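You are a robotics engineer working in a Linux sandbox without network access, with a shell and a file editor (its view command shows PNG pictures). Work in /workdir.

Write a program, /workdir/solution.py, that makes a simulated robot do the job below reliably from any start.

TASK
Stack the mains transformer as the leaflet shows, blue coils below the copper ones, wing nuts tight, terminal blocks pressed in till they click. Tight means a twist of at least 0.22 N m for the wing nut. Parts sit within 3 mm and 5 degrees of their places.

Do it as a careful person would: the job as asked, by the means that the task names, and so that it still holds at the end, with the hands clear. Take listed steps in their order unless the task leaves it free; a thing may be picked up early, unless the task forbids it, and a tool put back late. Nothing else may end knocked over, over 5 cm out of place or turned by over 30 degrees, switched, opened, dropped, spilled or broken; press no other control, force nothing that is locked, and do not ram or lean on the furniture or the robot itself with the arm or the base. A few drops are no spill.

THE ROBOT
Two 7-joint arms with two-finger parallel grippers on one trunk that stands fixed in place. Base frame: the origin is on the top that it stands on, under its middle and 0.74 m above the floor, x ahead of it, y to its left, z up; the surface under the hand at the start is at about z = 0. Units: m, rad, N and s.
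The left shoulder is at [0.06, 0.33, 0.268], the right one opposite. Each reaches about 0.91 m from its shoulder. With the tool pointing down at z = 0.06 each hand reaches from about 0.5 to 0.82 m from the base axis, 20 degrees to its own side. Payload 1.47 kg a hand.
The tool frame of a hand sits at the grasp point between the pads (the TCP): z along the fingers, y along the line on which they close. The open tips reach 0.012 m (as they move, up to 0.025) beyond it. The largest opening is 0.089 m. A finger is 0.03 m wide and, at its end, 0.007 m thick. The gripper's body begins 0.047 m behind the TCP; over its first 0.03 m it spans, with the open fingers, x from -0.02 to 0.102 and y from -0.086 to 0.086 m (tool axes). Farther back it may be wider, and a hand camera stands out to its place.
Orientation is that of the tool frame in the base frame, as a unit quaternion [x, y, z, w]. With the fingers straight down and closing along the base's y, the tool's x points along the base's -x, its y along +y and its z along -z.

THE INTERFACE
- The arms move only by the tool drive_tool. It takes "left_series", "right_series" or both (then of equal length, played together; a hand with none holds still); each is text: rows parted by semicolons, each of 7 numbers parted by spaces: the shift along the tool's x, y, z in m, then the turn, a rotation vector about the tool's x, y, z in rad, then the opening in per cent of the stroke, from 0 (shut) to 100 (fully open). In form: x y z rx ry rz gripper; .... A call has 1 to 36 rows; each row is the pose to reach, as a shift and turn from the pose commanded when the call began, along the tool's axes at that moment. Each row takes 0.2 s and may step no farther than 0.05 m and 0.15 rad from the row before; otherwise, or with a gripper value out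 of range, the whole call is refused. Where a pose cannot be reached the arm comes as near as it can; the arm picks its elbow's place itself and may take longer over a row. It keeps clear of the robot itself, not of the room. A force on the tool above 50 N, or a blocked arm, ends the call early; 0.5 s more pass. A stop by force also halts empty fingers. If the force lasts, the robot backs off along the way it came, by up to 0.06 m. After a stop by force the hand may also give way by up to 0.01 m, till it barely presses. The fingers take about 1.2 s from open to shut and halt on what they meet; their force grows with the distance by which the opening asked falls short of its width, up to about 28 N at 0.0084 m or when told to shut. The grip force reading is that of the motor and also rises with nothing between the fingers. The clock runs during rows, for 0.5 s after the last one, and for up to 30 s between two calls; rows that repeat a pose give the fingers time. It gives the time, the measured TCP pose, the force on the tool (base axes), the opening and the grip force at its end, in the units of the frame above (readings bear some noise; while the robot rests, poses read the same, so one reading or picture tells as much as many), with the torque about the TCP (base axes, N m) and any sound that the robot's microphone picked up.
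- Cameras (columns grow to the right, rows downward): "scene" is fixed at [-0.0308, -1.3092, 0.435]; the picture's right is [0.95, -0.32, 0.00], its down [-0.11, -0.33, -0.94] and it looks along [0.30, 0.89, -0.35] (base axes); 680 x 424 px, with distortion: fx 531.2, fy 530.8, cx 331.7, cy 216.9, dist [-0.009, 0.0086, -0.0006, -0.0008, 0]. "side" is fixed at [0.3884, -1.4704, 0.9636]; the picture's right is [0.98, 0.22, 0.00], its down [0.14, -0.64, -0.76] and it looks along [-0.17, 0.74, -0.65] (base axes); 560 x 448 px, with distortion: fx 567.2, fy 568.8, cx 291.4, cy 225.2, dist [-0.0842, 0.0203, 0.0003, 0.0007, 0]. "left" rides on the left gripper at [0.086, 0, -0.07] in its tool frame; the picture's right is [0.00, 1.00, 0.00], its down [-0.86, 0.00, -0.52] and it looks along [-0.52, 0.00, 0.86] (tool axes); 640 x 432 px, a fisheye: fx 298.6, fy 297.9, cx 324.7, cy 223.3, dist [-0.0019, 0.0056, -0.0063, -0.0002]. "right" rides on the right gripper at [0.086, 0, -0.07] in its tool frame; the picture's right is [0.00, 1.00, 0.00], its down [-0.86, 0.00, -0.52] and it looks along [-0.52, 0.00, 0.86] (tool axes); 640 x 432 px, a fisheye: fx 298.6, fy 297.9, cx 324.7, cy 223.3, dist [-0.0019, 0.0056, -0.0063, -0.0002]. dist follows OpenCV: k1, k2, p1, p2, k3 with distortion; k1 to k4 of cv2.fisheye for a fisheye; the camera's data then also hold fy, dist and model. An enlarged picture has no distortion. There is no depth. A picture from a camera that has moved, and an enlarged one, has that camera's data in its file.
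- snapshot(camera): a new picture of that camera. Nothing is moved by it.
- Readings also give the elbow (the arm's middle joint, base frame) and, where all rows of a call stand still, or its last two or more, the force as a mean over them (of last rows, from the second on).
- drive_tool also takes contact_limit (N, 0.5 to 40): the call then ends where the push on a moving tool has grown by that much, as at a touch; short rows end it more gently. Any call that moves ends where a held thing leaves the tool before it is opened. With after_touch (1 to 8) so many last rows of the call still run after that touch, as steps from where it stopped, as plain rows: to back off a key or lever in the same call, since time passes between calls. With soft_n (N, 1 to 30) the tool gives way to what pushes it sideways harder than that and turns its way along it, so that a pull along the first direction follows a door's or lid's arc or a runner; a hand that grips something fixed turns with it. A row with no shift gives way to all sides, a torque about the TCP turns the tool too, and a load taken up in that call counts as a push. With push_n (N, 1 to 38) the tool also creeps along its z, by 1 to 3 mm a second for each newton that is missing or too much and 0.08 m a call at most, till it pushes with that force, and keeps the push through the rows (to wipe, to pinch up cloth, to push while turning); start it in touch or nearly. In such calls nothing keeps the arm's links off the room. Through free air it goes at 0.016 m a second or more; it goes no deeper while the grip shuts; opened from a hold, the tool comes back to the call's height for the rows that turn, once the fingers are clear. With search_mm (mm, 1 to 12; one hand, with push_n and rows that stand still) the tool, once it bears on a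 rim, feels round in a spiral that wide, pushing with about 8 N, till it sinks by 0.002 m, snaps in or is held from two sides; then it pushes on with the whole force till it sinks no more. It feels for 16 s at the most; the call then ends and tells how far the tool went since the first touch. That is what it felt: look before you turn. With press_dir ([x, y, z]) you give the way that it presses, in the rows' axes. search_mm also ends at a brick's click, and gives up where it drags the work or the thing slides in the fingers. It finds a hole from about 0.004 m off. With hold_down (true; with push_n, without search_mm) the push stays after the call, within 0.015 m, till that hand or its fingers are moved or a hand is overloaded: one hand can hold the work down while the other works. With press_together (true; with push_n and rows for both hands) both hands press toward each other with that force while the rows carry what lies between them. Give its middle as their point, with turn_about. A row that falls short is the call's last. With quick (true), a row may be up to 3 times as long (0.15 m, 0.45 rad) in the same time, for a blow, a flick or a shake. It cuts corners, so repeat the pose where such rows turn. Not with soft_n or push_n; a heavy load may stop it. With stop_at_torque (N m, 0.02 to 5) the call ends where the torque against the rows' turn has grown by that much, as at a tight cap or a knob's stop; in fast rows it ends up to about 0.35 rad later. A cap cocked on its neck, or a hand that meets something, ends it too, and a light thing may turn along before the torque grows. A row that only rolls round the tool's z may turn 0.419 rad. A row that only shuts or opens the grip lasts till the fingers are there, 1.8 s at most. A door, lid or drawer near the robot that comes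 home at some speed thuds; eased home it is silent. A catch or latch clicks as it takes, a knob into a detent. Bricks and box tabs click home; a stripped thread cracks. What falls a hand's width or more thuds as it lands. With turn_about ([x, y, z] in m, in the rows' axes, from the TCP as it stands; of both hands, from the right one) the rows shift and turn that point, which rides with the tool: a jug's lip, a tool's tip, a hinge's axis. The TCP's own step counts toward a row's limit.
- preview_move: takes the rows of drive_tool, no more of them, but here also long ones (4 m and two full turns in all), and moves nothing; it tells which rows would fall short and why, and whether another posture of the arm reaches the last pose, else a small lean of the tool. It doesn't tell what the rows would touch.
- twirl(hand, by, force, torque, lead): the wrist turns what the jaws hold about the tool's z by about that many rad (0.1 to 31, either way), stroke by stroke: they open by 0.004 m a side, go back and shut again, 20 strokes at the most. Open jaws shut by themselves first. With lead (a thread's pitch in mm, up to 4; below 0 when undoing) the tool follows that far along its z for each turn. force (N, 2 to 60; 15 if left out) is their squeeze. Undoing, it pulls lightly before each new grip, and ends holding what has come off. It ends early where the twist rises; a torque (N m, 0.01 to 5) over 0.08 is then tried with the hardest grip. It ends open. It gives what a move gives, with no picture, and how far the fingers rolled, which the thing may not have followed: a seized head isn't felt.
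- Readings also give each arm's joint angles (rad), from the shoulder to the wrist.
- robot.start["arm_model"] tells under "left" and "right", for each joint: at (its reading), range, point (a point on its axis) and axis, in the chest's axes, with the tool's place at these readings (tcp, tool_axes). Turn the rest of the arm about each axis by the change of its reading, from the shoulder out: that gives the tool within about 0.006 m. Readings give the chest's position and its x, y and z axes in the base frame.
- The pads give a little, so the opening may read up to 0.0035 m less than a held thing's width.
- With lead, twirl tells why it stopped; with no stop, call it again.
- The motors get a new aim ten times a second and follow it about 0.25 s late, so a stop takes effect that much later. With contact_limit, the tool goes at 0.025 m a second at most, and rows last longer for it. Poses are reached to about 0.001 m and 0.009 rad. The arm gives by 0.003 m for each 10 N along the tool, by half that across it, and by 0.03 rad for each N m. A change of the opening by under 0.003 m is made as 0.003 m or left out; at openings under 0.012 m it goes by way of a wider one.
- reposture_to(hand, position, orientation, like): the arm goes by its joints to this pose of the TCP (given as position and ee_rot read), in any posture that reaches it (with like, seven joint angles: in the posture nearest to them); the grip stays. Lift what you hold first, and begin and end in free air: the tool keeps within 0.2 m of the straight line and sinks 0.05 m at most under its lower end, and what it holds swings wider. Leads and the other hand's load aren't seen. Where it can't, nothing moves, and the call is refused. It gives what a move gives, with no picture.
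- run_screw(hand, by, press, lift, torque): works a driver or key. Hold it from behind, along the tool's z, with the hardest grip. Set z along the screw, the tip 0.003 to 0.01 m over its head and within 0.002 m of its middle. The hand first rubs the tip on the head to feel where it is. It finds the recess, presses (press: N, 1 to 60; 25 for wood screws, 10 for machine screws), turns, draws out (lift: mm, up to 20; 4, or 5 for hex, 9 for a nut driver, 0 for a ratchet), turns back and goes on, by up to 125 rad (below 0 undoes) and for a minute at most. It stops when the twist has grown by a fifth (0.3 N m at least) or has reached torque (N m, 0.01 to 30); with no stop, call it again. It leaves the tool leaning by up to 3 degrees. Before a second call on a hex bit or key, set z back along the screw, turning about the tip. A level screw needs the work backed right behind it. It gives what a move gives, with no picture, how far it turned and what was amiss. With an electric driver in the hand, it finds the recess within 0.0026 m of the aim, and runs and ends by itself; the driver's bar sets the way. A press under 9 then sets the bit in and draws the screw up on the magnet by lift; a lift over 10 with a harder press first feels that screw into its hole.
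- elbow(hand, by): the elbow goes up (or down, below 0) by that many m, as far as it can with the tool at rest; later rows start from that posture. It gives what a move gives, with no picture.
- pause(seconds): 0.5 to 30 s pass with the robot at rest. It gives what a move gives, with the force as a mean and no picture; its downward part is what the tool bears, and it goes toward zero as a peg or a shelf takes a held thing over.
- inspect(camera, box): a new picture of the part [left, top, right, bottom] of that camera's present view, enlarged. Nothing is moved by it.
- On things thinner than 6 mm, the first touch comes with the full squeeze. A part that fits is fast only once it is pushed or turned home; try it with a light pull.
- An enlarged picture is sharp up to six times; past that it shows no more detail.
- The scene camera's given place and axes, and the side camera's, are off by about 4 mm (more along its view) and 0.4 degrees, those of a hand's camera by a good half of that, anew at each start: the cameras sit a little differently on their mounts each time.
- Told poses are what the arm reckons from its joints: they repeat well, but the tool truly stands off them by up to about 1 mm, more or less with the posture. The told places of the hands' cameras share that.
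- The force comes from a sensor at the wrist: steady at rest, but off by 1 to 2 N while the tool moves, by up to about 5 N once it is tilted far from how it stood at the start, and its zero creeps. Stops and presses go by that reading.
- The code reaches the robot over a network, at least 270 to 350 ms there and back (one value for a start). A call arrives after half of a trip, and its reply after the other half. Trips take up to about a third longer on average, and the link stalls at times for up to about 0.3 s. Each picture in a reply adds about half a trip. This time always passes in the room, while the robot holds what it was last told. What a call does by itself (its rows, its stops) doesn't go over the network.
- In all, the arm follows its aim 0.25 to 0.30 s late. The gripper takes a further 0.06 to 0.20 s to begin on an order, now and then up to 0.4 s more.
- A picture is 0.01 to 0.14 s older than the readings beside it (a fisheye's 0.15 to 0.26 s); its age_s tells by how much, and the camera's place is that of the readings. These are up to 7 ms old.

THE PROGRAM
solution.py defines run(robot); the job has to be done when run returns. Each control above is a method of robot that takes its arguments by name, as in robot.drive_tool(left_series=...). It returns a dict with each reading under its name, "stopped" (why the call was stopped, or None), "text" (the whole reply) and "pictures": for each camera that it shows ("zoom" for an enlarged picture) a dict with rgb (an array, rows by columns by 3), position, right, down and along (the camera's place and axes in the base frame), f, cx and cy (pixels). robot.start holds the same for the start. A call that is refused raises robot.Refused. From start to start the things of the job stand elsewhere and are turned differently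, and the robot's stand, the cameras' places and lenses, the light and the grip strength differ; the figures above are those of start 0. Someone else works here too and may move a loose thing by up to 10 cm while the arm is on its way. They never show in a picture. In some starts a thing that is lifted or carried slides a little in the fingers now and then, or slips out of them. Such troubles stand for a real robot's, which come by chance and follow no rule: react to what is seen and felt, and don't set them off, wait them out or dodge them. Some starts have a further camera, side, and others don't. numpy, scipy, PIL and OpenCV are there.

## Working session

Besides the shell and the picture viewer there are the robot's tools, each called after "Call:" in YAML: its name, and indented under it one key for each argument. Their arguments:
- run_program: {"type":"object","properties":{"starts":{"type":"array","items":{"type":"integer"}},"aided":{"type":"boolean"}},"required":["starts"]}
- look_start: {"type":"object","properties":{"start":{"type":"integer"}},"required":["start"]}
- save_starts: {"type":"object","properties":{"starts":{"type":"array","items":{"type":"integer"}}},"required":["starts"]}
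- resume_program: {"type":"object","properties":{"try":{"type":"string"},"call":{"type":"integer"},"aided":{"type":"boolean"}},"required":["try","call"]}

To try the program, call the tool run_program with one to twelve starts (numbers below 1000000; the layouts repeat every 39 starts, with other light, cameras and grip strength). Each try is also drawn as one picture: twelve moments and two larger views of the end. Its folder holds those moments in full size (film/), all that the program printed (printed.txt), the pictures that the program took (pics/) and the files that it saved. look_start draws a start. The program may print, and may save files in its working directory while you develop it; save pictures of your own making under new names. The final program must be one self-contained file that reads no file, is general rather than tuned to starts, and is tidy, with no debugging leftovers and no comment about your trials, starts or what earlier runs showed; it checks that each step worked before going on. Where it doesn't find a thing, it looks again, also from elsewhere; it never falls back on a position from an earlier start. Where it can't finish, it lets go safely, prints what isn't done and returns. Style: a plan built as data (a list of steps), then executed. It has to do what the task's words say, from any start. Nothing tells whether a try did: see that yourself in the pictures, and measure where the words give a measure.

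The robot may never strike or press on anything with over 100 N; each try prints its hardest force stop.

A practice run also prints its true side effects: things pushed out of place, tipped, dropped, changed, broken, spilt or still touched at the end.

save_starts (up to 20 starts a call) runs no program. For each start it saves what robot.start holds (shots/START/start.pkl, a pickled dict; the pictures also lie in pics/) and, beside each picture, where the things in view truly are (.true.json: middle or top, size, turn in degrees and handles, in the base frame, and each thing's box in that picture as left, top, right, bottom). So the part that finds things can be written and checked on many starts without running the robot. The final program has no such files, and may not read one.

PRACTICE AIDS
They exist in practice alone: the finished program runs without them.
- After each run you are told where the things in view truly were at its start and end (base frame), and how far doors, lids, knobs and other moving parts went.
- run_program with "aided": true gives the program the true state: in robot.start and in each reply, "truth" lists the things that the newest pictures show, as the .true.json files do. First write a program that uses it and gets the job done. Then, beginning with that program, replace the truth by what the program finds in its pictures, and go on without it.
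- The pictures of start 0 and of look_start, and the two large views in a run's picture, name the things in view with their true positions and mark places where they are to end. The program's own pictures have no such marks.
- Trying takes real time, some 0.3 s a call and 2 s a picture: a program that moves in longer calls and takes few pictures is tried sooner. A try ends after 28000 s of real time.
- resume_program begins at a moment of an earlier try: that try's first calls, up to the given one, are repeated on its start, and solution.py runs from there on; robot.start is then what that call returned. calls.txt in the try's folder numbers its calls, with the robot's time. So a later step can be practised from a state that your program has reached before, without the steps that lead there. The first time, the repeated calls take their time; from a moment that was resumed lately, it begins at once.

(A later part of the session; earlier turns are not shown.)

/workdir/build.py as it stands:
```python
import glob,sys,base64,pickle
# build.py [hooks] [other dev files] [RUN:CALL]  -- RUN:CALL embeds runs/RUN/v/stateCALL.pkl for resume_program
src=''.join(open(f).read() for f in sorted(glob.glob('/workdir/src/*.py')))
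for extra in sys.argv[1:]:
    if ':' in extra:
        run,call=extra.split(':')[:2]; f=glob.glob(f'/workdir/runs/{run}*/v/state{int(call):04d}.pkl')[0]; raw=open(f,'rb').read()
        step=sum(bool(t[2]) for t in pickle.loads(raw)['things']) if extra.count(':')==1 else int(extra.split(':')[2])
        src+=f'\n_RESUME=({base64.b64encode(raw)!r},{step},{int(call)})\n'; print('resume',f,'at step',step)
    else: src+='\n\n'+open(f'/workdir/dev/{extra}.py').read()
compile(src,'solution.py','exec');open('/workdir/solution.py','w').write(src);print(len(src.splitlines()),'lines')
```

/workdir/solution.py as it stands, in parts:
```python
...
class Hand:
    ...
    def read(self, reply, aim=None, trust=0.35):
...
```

```bash
cd /workdir && python3 build.py && awk 'length>120' solution.py | head; wc -l solution.py; diff -r src src_052 && echo same; ls runs | tail -5; python3 -c "import ast;ast.parse(open('solution.py').read())"
```

```text
2513 lines
2513 solution.py
same
052_start160
052_start86
052_start87
052_start88
052_start91
```

```bash
cd /workdir && sed -n 1,620p solution.py
```

```text
"""Stacks the mains transformer as its leaflet shows.

The hand cameras survey the bench and every thing is found by fitting a wire model to the
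pictures. PLAN lists the leaflet's steps. Each part is looked at again just before it is taken,
measured in the fingers above its seat, lowered under force control and checked in its place.
A part that lies on its side, or that no hand can take straight to its seat, is first set down
on a free spot; one that lies in a corner is slid into the open. A part that is lost on the way
is searched for. Lengths are in metres; part drawings are written in millimetres.
"""
import contextlib
import functools
import itertools
import math
from dataclasses import dataclass, field, replace

import cv2
import numpy as np
from scipy import fft
from scipy.spatial.transform import Rotation

MM = 0.001
X, Y, Z = 0, 1, 2
QUARTER = math.pi / 2
UP = np.array([0.0, 0.0, 1.0])


class Trouble(Exception):
    """A step did not work out. The weight tells how much that speaks against trying the same again."""
    weight = 1


class Replan(Trouble):
    """The part is not where the plan had it; nothing has gone wrong yet."""
    weight = 0


class Lost(Trouble):
    """The part has left the fingers, or is not where it was."""


class Moved(Trouble):
    """What the part goes onto is not where it was."""
    weight = 0


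class OutOfReach(Trouble):
    """An arm did not get to a pose."""
    weight = 2


class Blocked(Trouble):
    """An arm or its fingers met something on the way."""
    weight = 2


class GiveUp(Trouble):
    """There is nothing left to try."""


# ---------------------------------------------------------------- poses (4 x 4 matrices)

def shift(x=0.0, y=0.0, z=0.0):
    pose = np.eye(4)
    pose[:3, 3] = x, y, z
    return pose


def turn(axis, angle):
    pose = np.eye(4)
    i, j = (axis + 1) % 3, (axis + 2) % 3
    pose[i, i] = pose[j, j] = math.cos(angle)
    pose[j, i] = math.sin(angle)
    pose[i, j] = -pose[j, i]
    return pose


def make_pose(rotation, position):
    pose = shift(*position)
    pose[:3, :3] = rotation
    return pose


def inverse(pose):
    return make_pose(pose[:3, :3].T, -pose[:3, :3].T @ pose[:3, 3])


def to_world(pose, points):
    return points @ pose[:3, :3].T + pose[:3, 3]


def to_local(pose, points):
    return (points - pose[:3, 3]) @ pose[:3, :3]


def from_twist(twist):
    return make_pose(Rotation.from_rotvec(twist[3:]).as_matrix(), twist[:3])


def to_twist(pose):
    return np.concatenate([pose[:3, 3], Rotation.from_matrix(pose[:3, :3]).as_rotvec()])


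def raised(poses, height, way=UP):
    poses = np.array(poses)
    poses[..., :3, 3] += height * way
    return poses


def way_up(tools):
    """The steepest direction in which the pads can slide off what lies between them."""
    closing = tools[..., :3, Y]
    return unit(UP - closing * closing[..., Z:])


def tipped_up(pose, up):
    """The pose, turned the shortest way so that its own direction up points upward."""
    tip = Rotation.align_vectors([UP], [pose[:3, :3] @ up])[0].as_matrix()
    return make_pose(tip @ pose[:3, :3], pose[:3, 3])


def angle_between(a, b):
    return math.acos(np.clip((np.sum(a[:3, :3] * b[:3, :3]) - 1) / 2, -1, 1))


def alike_among(poses, grain):
    """One index for each group of poses that round to the same, and each pose's group."""
    _, first, back = np.unique(np.round(poses[:, :3] / grain + 0.01), axis=0, return_index=True, return_inverse=True)
    return first, back.ravel()


def gap_between(a, b):
    return float(np.hypot(*(a[:2, 3] - b[:2, 3])))


def unit(vectors):
    return vectors / np.maximum(np.linalg.norm(vectors, axis=-1, keepdims=True), 1e-12)


def wrapped(angle):
    return (angle + math.pi) % (2 * math.pi) - math.pi


def tool_pose(position, heading, lean=0.0):
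    """Fingers down with the camera toward heading; a lean above 0 raises the camera's side."""
    return shift(*position) @ turn(Z, heading) @ turn(X, math.pi) @ turn(Y, lean)


# ---------------------------------------------------------------- drawings of the things

def line(start, end, pitch):
    """Edge samples (point, direction) that keep off the corners."""
    start, end = np.array(start, float), np.array(end, float)
    length = np.linalg.norm(end - start)
    inset = min(0.2, 3.5 / length)
    steps = np.linspace(inset, 1 - inset, max(2, round(length / pitch)))[:, None]
    return np.hstack([(start + steps * (end - start)) * MM, 0 * steps + (end - start) / length])


def chain(corners, pitch):
    return np.vstack([line(a, b, pitch) for a, b in zip(corners, corners[1:])])


def oblong(x, y, z, length, width, pitch):
    signs = ((1, 1), (-1, 1), (-1, -1), (1, -1), (1, 1))
    return chain([(x + i * length / 2, y + j * width / 2, z) for i, j in signs], pitch)


def uprights(x, low, high, length, width, pitch):
    corners = [(x + i * length / 2, j * width / 2) for i in (1, -1) for j in (1, -1)]
    return np.vstack([line((*corner, low), (*corner, high), pitch) for corner in corners])


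def cuboid(length, width, height, pitch):
    return np.vstack([oblong(0, 0, height / 2, length, width, pitch),
                      oblong(0, 0, -height / 2, length, width, pitch),
                      uprights(0, -height / 2, height / 2, length, width, pitch)])


def circle(x, y, z, radius, count, axis=Z):
    angles = np.linspace(0, 2 * math.pi, count, endpoint=False)
    spokes = np.roll(np.stack([0 * angles, np.cos(angles), np.sin(angles)], 1), axis, 1)
    return np.hstack([((x, y, z) + radius * spokes) * MM, np.cross(np.eye(3)[axis], spokes)])


def box(x, y, z, length, width, height):
    """A solid: middle, half sizes, and whether it is a cylinder about z."""
    return (*(MM * np.array([x, y, z, length / 2, width / 2, height / 2])), 0)


def drum(x, y, z, diameter, height):
    return (*box(x, y, z, diameter, diameter, height)[:6], 1)


def square_ring(height):
    return ([box(s * 18.82, 0, 0, 12.35, 50, height) for s in (1, -1)]
            + [box(0, s * 18.82, 0, 50, 12.35, height) for s in (1, -1)])


def symmetries(count, flips=False, axis=Z):
    turns = [turn(axis, 2 * math.pi * k / count) for k in range(count)]
    return turns + ([t @ turn((axis + 1) % 3, math.pi) for t in turns] if flips else [])


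@dataclass
class Rest:
    """A way in which a thing lies on a level top; it stands if it is also put down that way."""
    pose: np.ndarray
    stands: bool


def rest(height, tip=np.eye(4), stands=True):
    return Rest(raised(tip, height * MM), stands)


@dataclass
class Face:
    """What a thing shows from above in its first rest: a level, and points of its colour there."""
    level: float
    period: float
    points: np.ndarray


def face(level, period, *pairs):
    """The points are given without their mirror images."""
    points = [(i * x, j * y) for x, y in pairs for i in (1, -1) for j in (1, -1)]
    return Face(level * MM, period, np.array(points, float) * MM)


@dataclass
class Shape:
    solids: list
    edges: list = field(default_factory=list)
    colour: str = "grey"
    face: Face = None
    rests: list = field(default_factory=list)
    rods: list = field(default_factory=list)        # cylinders about z: x, y, low, high, radius
    alike: list = field(default_factory=list)       # turns after which it is the same
    similar: list = field(default_factory=list)     # turns after which it is easily taken for the same
    marks: list = field(default_factory=list)       # points that tell its sides apart, and whether they are plain
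    spins: bool = False                             # whether it fits its seat at any heading
    pinches: list = field(default_factory=list)
    tilts: list = field(default_factory=list)       # poses in which it can be let go, to settle into a rest
    dip: float = 0.0                                # how far the tips may reach below its underside
    bite: float = 0.0                               # how much deeper than needed they go where there is room
    least_cover: float = 0.12                       # the least share of those points that holds it
    holder: str = ""                                # what it lies on when it is laid out
    crisp: float = 0.85                             # how much of its outline shows in a good picture

    def __post_init__(self):
        self.solids = np.array(self.solids)
        self.edges = np.vstack([np.zeros((0, 6)), *self.edges])
        corners = abs(self.solids[:, :3]) + self.solids[:, 3:6]
        self.half_sizes, self.radius = corners.max(0), float(np.linalg.norm(corners, axis=1).max())
        shares = np.array(list(itertools.product((-0.6, 0.6), repeat=3)))
        self.inner = (self.solids[:, None, :3] + shares * self.solids[:, None, 3:6]).reshape(-1, 3)
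        self.bulk = np.repeat(self.solids[:, 3:6].prod(1), len(shares))     # what each inner point stands for

    def outline(self, eye):
        """The edge samples, with the sides of the cylinders as seen from eye."""
        samples = [self.edges]
        for x, y, low, high, radius in self.rods:
            away = np.array([x, y]) - eye[:2] / MM
            sine = min(radius / max(np.linalg.norm(away), 1e-6), 0.9)
            ahead = unit(away)
            across = np.array([-ahead[1], ahead[0]]) * math.sqrt(1 - sine * sine)
            for side in (across, -across):
                foot = (x, y) + radius * (side - sine * ahead)
                samples.append(line((*foot, low), (*foot, high), max(1.2, (high - low) / 14)))
        return np.vstack(samples)


@dataclass
class Pinch:
    """A pair of faces to hold a part by, and the points on them that the pads should cover."""
    axis: np.ndarray
    width: float
    patch: np.ndarray
    cost: float = 0.0
    angles: tuple = tuple(np.arange(24) * math.pi / 12)     # round the axis, from which the hand may come


def pinch(axis, width, spread, height=0.0):
    """The pads should cover the box of half sizes spread at that height."""
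    patch = np.array(list(itertools.product(np.linspace(-1, 1, 5), repeat=3))) * spread + (0, 0, height)
    return Pinch(np.array(axis, float), width * MM, np.unique(patch, axis=0) * MM)


def round_pinches(width, length, height):
    one = pinch((1, 0, 0), width, (0, width / 8, length / 2), height)
    return [Pinch(to_world(same, one.axis), one.width, to_world(same, one.patch)) for same in symmetries(24)[:12]]


def square_pinches(height):
    """Pinches on a ring's sides. Shallow ones off the middle leave the hand more room between the studs."""
    deep = [pinch((1, 0, 0), 50, (0, 12, height / 2)), pinch((0, 1, 0), 50, (12, 0, height / 2))]
    return deep + [Pinch(each.axis, 50 * MM, each.patch * (1, 1, 0) + off * np.cross(UP, each.axis), 1.5, (0, math.pi))
                   for each in deep for off in (8 * MM, -8 * MM)]


def wing_pinches():
    """Pinches on a nut's wing tips. Those at an angle to the wings hold less well, but get at a rolled nut."""
    def tips(*across):
        return np.array([(s * 19.4, s * y, z) for s in (1, -1) for y in across for z in (3.5, 5, 6.5)]) * MM

    askew = [Pinch(turn(Z, side * 0.7 * WING_DOWN)[:3, X], 38.8 * MM, tips(side * 1.3), 1.5, (QUARTER, -QUARTER))
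             for side in (1, -1)]
    return [Pinch(np.eye(3)[X], 38.8 * MM, tips(-1.5, 0, 1.5)), *askew]


PLATE_TOP, LEG_TOP, COLLAR_TOP, STUD_TOP, BAR_TOP = 34.0, 103.0, 33.0, 150.0, 135.0
LEG, STUD, SOCKET = 38.0, 81.0, 21.0
BOARD_TOP = 10 * MM
ON_SIDE, ON_END, UPSIDE_DOWN = turn(X, QUARTER), turn(Y, QUARTER), turn(X, math.pi)
RING_FACE = ((19, 19), (19, 6), (6, 19))
WING = [(8.0, -7.65), (16.9, -2.85), (18.95, 5.0), (16.0, 10.3), (11.2, 8.55), (7.7, 2.2)]
WING_DOWN = math.radians(18.3)      # a nut on its side rolls this far, onto a wing
LEAFLET_SLOPE = turn(Y, -math.radians(62))


def coil(colour):
    edges = [oblong(0, 0, z, side, side, 3) for z in (14, -14) for side in (50, 25.3)]
    edges += [oblong(0, 0, z, 50, 50, 6) for z in (12, -12)]
    return Shape(square_ring(28), edges, colour, face(28, QUARTER, *RING_FACE), [rest(14), rest(25, ON_SIDE, False)],
                 alike=symmetries(4, True), pinches=square_pinches(20))


SHAPES = {
    "core": Shape(
        [box(0, 0, 3.5, 194, 84, 7), box(0, 0, 20, 124, 30, 26), box(0, 0, 33, 132, 54, 2)]
        + [solid for s in (1, -1) for solid in (box(s * LEG, 0, 68.5, 24, 24, 69), drum(s * STUD, 0, 20, 18, 26),
                                               drum(s * STUD, 0, 91.5, 8, 117))],
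        [oblong(0, 0, 6.7, 194, 84, 7), oblong(0, 0, PLATE_TOP, 131.6, 53.6, 4)]
        + [edge for s in (1, -1) for edge in (oblong(s * LEG, 0, LEG_TOP, 23.4, 23.4, 2.5),
                                              uprights(s * LEG, 36, 101, 23.7, 23.7, 8),
                                              oblong(s * LEG, 0, PLATE_TOP, 24, 24, 5),
                                              circle(s * STUD, 0, 32.6, 8.7, 14),
                                              circle(s * STUD, 0, STUD_TOP, 3, 16))],
        "brown", face(PLATE_TOP, math.pi, (5, 5), (5, 20), (16, 12), (30, 21), (58, 21)), [rest(0)],
        rods=[(s * STUD, 0, low, high, 3.9) for s in (1, -1) for low, high in ((40, 128), (130, 149))],
        alike=symmetries(2)),
    "leaflet": Shape([box(152, 0, -50, 304, 420, 100), box(76, 0, -90, 152, 420, 180)],
                     [oblong(152, 0, 0, 304, 420, 8)], rests=[rest(1, LEAFLET_SLOPE)]),
    "board": Shape(
        [box(0, 0, 5, 180, 190, 10)]
        + [solid for s in (1, -1) for solid in (box(s * 60, -65, 14, 17, 41, 8), drum(s * 60, 65, 20, 8, 20))],
        [oblong(0, 0, 10, 180, 190, 7)] + [oblong(0, s * 35, 10, 20, 6, 2) for s in (1, -1)],
        "wood", face(10, math.pi, (20, 10), (70, 10), (20, 80), (80, 85)), [rest(0)], alike=symmetries(1)),
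    "pedestal": Shape([box(0, 0, 4, 70, 70, 8), box(0, 0, 8.5, 38, 38, 17)]),
    "blocks": Shape([box(s * 55, 0, 6, 12, 48, 12) for s in (1, -1)] + [box(0, 0, 2, 98, 12, 4)]),
    "robot": Shape([solid for s in (1, -1) for solid in (
        drum(60, s * 330, 12, 128, 24), drum(60, s * 330, 40, 118, 80), drum(60, s * 330, 100, 108, 200),
        drum(60, s * 330, 250, 130, 100), box(0, s * 330, 25, 96, 60, 50))]
        + [drum(0, 0, 30, 92, 60), box(-12, 0, 88, 186, 58, 56)]
        + [drum(30 - z / 4, 0, z, 52, 60) for z in range(140, 700, 60)]),
    "parked arm": Shape([drum(0, 0, 200, 150, 60), drum(0, 0, 440, 180, 440)]),
    "room": Shape([box(300, 0, -50, 3000, 3000, 100), box(1200, 0, 500, 1000, 3000, 1000)]
                  + [box(x, s * 1080, z / 2, length, 1000, z) for s in (1, -1)
                     for x, length, z in ((300, 1000, 70), (720, 400, 280))]),
    "spacer": Shape(
        square_ring(6), [oblong(0, 0, z, side, side, 3) for z in (3, -3) for side in (50, 25.3)],
        "red", face(6, QUARTER, *RING_FACE), [rest(3)], alike=symmetries(4, True), pinches=square_pinches(6),
        dip=1.5 * MM, holder="pedestal"),
    "blue coil": coil("blue"),
    "copper coil": coil("copper"),
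    "yoke": Shape(
        [box(0, 0, 0, 100, 24, 24)], [cuboid(99.7, 23.7, 23.7, 3)],
        "grey", face(24, math.pi, (10, 6), (25, 6), (42, 6)), [rest(12), rest(50, ON_END, False)],
        alike=symmetries(4, True, X), crisp=0.75,
        pinches=[pinch((0, 1, 0), 24, (12, 0, 7)), pinch((0, 0, 1), 24, (12, 7, 0))]),
    "bar": Shape(
        [box(0, 0, 0, 194, 30, 8)],
        [oblong(0, 0, z, 194, 30, 4) for z in (4, -4)]
        + [circle(s * x, 0, z, radius, count) for s in (1, -1) for z in (4, -4)
           for x, radius, count in ((STUD, 4.5, 20), (SOCKET - 7, 2.05, 10), (SOCKET + 7, 2.05, 10))],
        "grey", face(8, math.pi, (5, 8), (45, 8), (70, 8)), [rest(4)], alike=symmetries(2, True),
        pinches=[pinch((0, 1, 0), 30, (12, 0, 4))], dip=2 * MM, holder="blocks"),
    "sleeve": Shape(
        [drum(0, 0, 0, 15, 93)],
        [circle(0, 0, s * z, radius, 20) for s in (1, -1) for radius, z in ((7, 47), (4.65, 46.3))],
        "grey", face(94, 0, (4.3, 4.3)), [rest(47), rest(7.5, ON_SIDE, False)],
        rods=[(0, 0, -46.5, 46.5, 7.4)], alike=symmetries(24, True), crisp=0.75,
        pinches=round_pinches(15, 14, 39) + round_pinches(15, 14, -39)),
    "washer": Shape(
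        [drum(0, 0, 0, 24, 3)], [circle(0, 0, z, radius, count) for z in (1.5, -1.5)
                                 for radius, count in ((11.6, 32), (4.6, 20))],
        "grey", face(3, 0, (6, 6)), [rest(1.5)], alike=symmetries(24, True),
        pinches=round_pinches(24, 3, 0), dip=3 * MM),
    "nut": Shape(
        [drum(0, 0, -4.85, 16, 11.3)] + [solid for s in (1, -1) for solid in (
            box(s * 12.3, 0, -0.3, 8.6, 3.2, 5), box(s * 14.3, 0, 4.5, 7.6, 3.2, 8))],
        [chain([(s * x, y, z) for x, z in WING], 1.4) for s in (1, -1) for y in (1.5, -1.5)]
        + [circle(0, 0, z, radius, round(2.8 * radius))
           for z, radius in ((-10.5, 7.7), (-10.5, 5.3), (-9.85, 8.05), (0.8, 7.4), (0.8, 4.3))],
        "grey", Face(9.6 * MM, 2 * math.pi, MM * np.array([(s * 14, -y) for s in (1, -1) for y in (0, 5)])),
        [rest(8, ON_SIDE @ turn(Z, roll)) for roll in (0, WING_DOWN, -WING_DOWN)]
        + [rest(10.5), rest(10.3, UPSIDE_DOWN, False), rest(7, turn(X, math.radians(122)), False)],
        rods=[(0, 0, -9.85, 0.3, 8.05)], alike=symmetries(2), spins=True, dip=1.5 * MM, bite=6 * MM, least_cover=0.2,
        crisp=0.7, similar=[turn(Z, count * WING_DOWN) for count in (1, -1, 2, -2)],
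        tilts=[raised(turn(X, s * angle), (10.5 * math.cos(angle) + 7.7 * math.sin(angle)) * MM)
               for s in (1, -1) for angle in np.radians([14, 29])],
        pinches=wing_pinches()),
    "terminal": Shape(
        [box(0, 0, 0, 28, 18, 16)] + [drum(s * 7, 0, -11.5, 3.8, 7) for s in (1, -1)],
        [cuboid(27.7, 17.8, 16.1, 1.8)] + [circle(s * 7, 0, 9.2, 3.05, 12) for s in (1, -1)]
        + [circle(s * 7, 9.15, -0.5, 2.15, 12, Y) for s in (1, -1)],
        "green", face(18, 2 * math.pi, (2, 5), (11, 5)),
        [rest(9, ON_SIDE), rest(9, inverse(ON_SIDE)), rest(8, stands=False), rest(9, UPSIDE_DOWN, False),
         rest(14, ON_END, False), rest(14, inverse(ON_END), False)],
        rods=[(s * 7, 0, -14, -8, 1.9) for s in (1, -1)], alike=symmetries(1), similar=symmetries(4, True, X)[1:],
        marks=[(s * x, y, z, plain) for s in (1, -1) for x, y, z, plain in (
            (7, 0, 9.3, False), (7, 9.2, -0.5, False), (7, -9.2, -0.5, True), (9.4, 0, -8.2, True))],
        pinches=[pinch((1, 0, 0), 28, (0, 7, 5), 1.5), pinch((0, 1, 0), 18, (12, 0, 4), 1.5)],
        dip=2.5 * MM, crisp=0.75),
}


@dataclass(eq=False)
class Thing:
    kind: str
    pose: np.ndarray
    score: float = 0.0      # how well the pictures bore it out
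    sure: bool = False      # whether it has just been seen from close by and from several sides

    @property
    def shape(self):
        return SHAPES[self.kind]


def undersides(shape, standing=False):
    """The shape's resting poses, one for each side that it can lie on."""
    poses = [lying.pose @ same for lying in shape.rests if lying.stands or not standing for same in shape.alike]
    return list({tuple(np.round(pose[2], 4) + 0.0): pose for pose in poses[::-1]}.values())


def standing_poses(shape):
    """The poses in which it may be put down."""
    return shape.tilts + undersides(shape, True)


def underside_of(shape, pose):
    return max(undersides(shape), key=lambda side: side[2, :3] @ pose[2, :3])


def floor_of(shape, pose):
    """The height of what the thing rests on."""
    return pose[2, 3] - underside_of(shape, pose)[2, 3]


def skin_of(shape, pose):
    """Points all over the outside of the thing."""
    return to_world(pose, shape.outline(np.ones(3))[:, :3])


def lowest_of(shape, pose):
    return skin_of(shape, pose)[:, Z].min()


def slant_of(shape, pose):
    """How far the thing is tipped out of its nearest rest."""
    return math.acos(min(underside_of(shape, pose)[2, :3] @ pose[2, :3], 1))


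def levelled(shape, pose, floor):
    """The nearest pose in which the thing rests on the floor."""
    side = underside_of(shape, pose)
    return raised(tipped_up(pose, side[2, :3]), floor + side[2, 3] - pose[2, 3])


def similar_poses(shape, pose):
    """The pose, and the rests on the same floor that it could be mistaken for or could roll into."""
    others = [pose @ other for other in shape.similar]
    return [pose] + [levelled(shape, other, floor_of(shape, pose)) for other in others if slant_of(shape, other) < 0.05]


def distance_to(solids, points):
    """Signed distance of points to the nearest of the solids, all in the solids' frame."""
    nearest = np.full(points.shape[:-1], np.inf)
    for solid in solids:
        x, y, z = (abs(points[..., k] - solid[k]) for k in range(3))
        if solid[6]:
            x, y = np.sqrt(x * x + y * y), -1.0
        over = np.broadcast_arrays(x - solid[3], y - solid[4], z - solid[5])
        outside = np.sqrt(sum(np.maximum(each, 0) ** 2 for each in over))
        nearest = np.minimum(nearest, outside + np.minimum(functools.reduce(np.maximum, over), 0))
    return nearest


def hidden_by(solids, eye, points, skin):
    """Whether the sight line from eye to each point passes a solid thinned by skin."""
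    origin = eye - solids[:, :3]
    ray = (points - eye)[:, None, :] + 1e-12
    half = np.maximum(solids[:, 3:6] - skin, 1e-5)
    one, other = (-half - origin) / ray, (half - origin) / ray
    enter, leave = np.minimum(one, other).max(-1), np.maximum(one, other).min(-1)
    a = (ray[..., :2] ** 2).sum(-1)
    b = (ray[..., :2] * origin[:, :2]).sum(-1)
    root = b * b - a * ((origin[:, :2] ** 2).sum(-1) - half[:, 0] ** 2)
    chord = np.sqrt(np.maximum(root, 0))
    is_round = solids[:, 6] > 0
    enter = np.where(is_round, np.maximum(enter, (-b - chord) / a), enter)
    leave = np.where(is_round, np.minimum(leave, (-b + chord) / a), leave)
    return (np.maximum(enter, 0) < np.minimum(leave, 1)).any(1)


def tip_reach(opening):
    """How far the finger tips stand beyond the TCP; the linkage swings them out as they close."""
    return math.sqrt(0.055 ** 2 - (opening / 2 - 0.0089) ** 2) - 0.0297


def hand_solids(opening):
    """Fingers and body in the tool frame, as far as they hide things from the hand's camera."""
    y, z = opening / 2 / MM, tip_reach(opening) / MM + 4
    solids, link = [box(0, 0, -95, 42, 108, 110)], max(y - 8, min(y, 8))
    for s in (1, -1):
        solids += [box(0, s * (y + 3.5), z - 23.5, 32, 7, 47), box(0, s * (y + 7), z - 36, 22, 14, 38),
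                   box(0, s * (link + 22), z - 70, 30, 44, 56)]
    return np.array(solids)


# ---------------------------------------------------------------- pictures and model fitting

EDGE_FLOOR = 3.0                    # grey levels a pixel at which an edge counts by half
SHARP = 0.9 * MM                    # the size of a pixel up to which small marks show
HALO = -0.8 * MM                    # a thing hides that much more than its drawing
ON_TOP = np.array([5 * MM, 5 * MM, 0.05 * MM, 0.001, 0.001, 0.2])
LOOSE = np.array([5 * MM, 5 * MM, 3 * MM, 0.2, 0.2, 0.2])
AS_GRIPPED = np.array([1 * MM, 0.4 * MM, 0.15 * MM, 0.008, 0.008, 0.008])
# How a load may have moved between the pads, the likeliest first: the spans to sweep, and the play then left.
SLIDES = [((0, 0, 12 * MM, 0, 0, 0), (0.3 * MM, 0.4 * MM, 2 * MM, 0.008, 0.008, 0.008)),
          ((9 * MM, 0, 12 * MM, 0, 0, 0), (2 * MM, 0.4 * MM, 2 * MM, 0.008, 0.008, 0.008)),
          ((12 * MM, 0, 12 * MM, 0, 0.36, 0), (2 * MM, 0.4 * MM, 2 * MM, 0.012, 0.08, 0.012))]
MOUNT_PLAY = np.array([2.5 * MM] * 3 + [0.004] * 3)


def sample(image, pixels):
    flat = pixels.reshape(-1, 2).astype(np.float32)
    padded = np.pad(flat, ((0, -len(flat) % 1024), (0, 0))).reshape(-1, 1024, 2)
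    values = cv2.remap(image, padded, None, cv2.INTER_LINEAR)
    return values.reshape(-1, image.shape[2])[:len(flat)].reshape(*pixels.shape[:-1], -1)


def edge_field(image, blur):
    """Edge strength (0 to 1) times the cosine and sine of twice the edge's direction."""
    smooth = cv2.GaussianBlur(image, (0, 0), blur)
    gx, gy = (cv2.Sobel(smooth, cv2.CV_32F, *order) * (max(blur, 1.0) / 8) for order in ((1, 0), (0, 1)))
    xx, yy, xy = (gx * gx).mean(2), (gy * gy).mean(2), (gx * gy).mean(2)
    return np.dstack([yy - xx, -2 * xy]) / (xx + yy + EDGE_FLOOR ** 2)[..., None]


def doubled(directions):
    x, y = directions[..., 0], directions[..., 1]
    return np.stack([x * x - y * y, 2 * x * y], -1)


def colour_match(image, colour):
    """How well white-balanced pixels fit a named colour, from 0 to 1."""
    red, green, blue = np.moveaxis(np.log(image + 4), -1, 0)
    warm, leafy = red - blue, green - (red + blue) / 2
    margin = {
        "red": lambda: np.minimum(red - green - 0.45, -leafy - 0.15),
        "blue": lambda: np.minimum(-warm - 0.6, blue - green - 0.35),
        "green": lambda: leafy - 0.3,
        "wood": lambda: np.minimum(warm - 0.25, leafy + 0.05),
        "brown": lambda: np.minimum(warm - 0.25, leafy + 0.12),
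        "copper": lambda: np.maximum(np.minimum(0.35 - np.hypot(warm - 0.08, 2 * leafy), green - 4.75),
                                     np.minimum(warm - 1.0, leafy + 0.15)),
        "grey": lambda: 0.35 - np.hypot(warm, 2 * leafy),
    }[colour]()
    return np.clip(0.5 + margin / 0.2, 0, 1)


class Picture:
    """A picture of a hand's camera. The hand holds the correction of the camera's mount."""

    def __init__(self, data, hand):
        self.data, self.hand = data, hand
        self.tool, self.opening = hand.pose, hand.opening
        self.image = data["rgb"].astype(np.float32)
        axes = Rotation.from_matrix(np.stack([data["right"], data["down"], data["along"]], 1)).as_matrix()
        self.told_mount = inverse(self.tool) @ make_pose(axes, data["position"])
        self.cache = {}

    @property
    def camera(self):
        return self.tool @ self.hand.mount_error @ self.told_mount

    def project(self, points):
        data = self.data
        local = to_local(self.camera, points)
        if data.get("model") == "fisheye":
            off_axis = np.maximum(np.hypot(local[..., 0], local[..., 1]), 1e-9)
            angle = np.minimum(np.arctan2(off_axis, local[..., 2]), 1.3)
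            scale = angle * np.polyval([*data["dist"][::-1], 1], angle ** 2) / off_axis
        else:
            scale = 1 / np.maximum(local[..., 2], 1e-3)
        return local[..., :2] * scale[..., None] * (data["f"], data.get("fy", data["f"])) + (data["cx"], data["cy"])

    def inside(self, pixels):
        height, width = self.image.shape[:2]
        within = (pixels > 3).all(-1) & (pixels < (width - 4, height - 4)).all(-1)
        if self.data.get("model") == "fisheye":
            within &= np.linalg.norm(pixels - (self.data["cx"], self.data["cy"]), axis=-1) < self.data["f"]
        return within

    def footprint(self):
        """The part of the bench (x, y from and to) that the picture shows well."""
        ticks = np.arange(-0.4, 0.41, 0.02)
        points = np.array(list(itertools.product(ticks, ticks, [0.0]))) + self.camera[:3, 3] * (1, 1, 0)
        steep = unit(self.camera[:3, 3] - points)[:, 2] > 0.74
        points = points[self.inside(self.project(points)) & steep, :2]
        return np.concatenate([points.min(0, initial=9), points.max(0, initial=-9)])

    def pixel_size(self, point):
        return np.linalg.norm(point - self.camera[:3, 3]) / self.data["f"]

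    def directions(self, points, tangents):
        pixels = self.project(points)
        return pixels, unit(self.project(points + 1e-4 * tangents) - pixels)

    def filtered(self, function, blur):
```

```bash
cd /workdir && grep -n -i -E "start [0-9]|trial|earlier run|debug|todo|open\(|imwrite|pickle|truth|hook" solution.py | head -20; python3 -m pyflakes solution.py 2>&1 | head
```

```text
python3.13: No module named pyflakes
```

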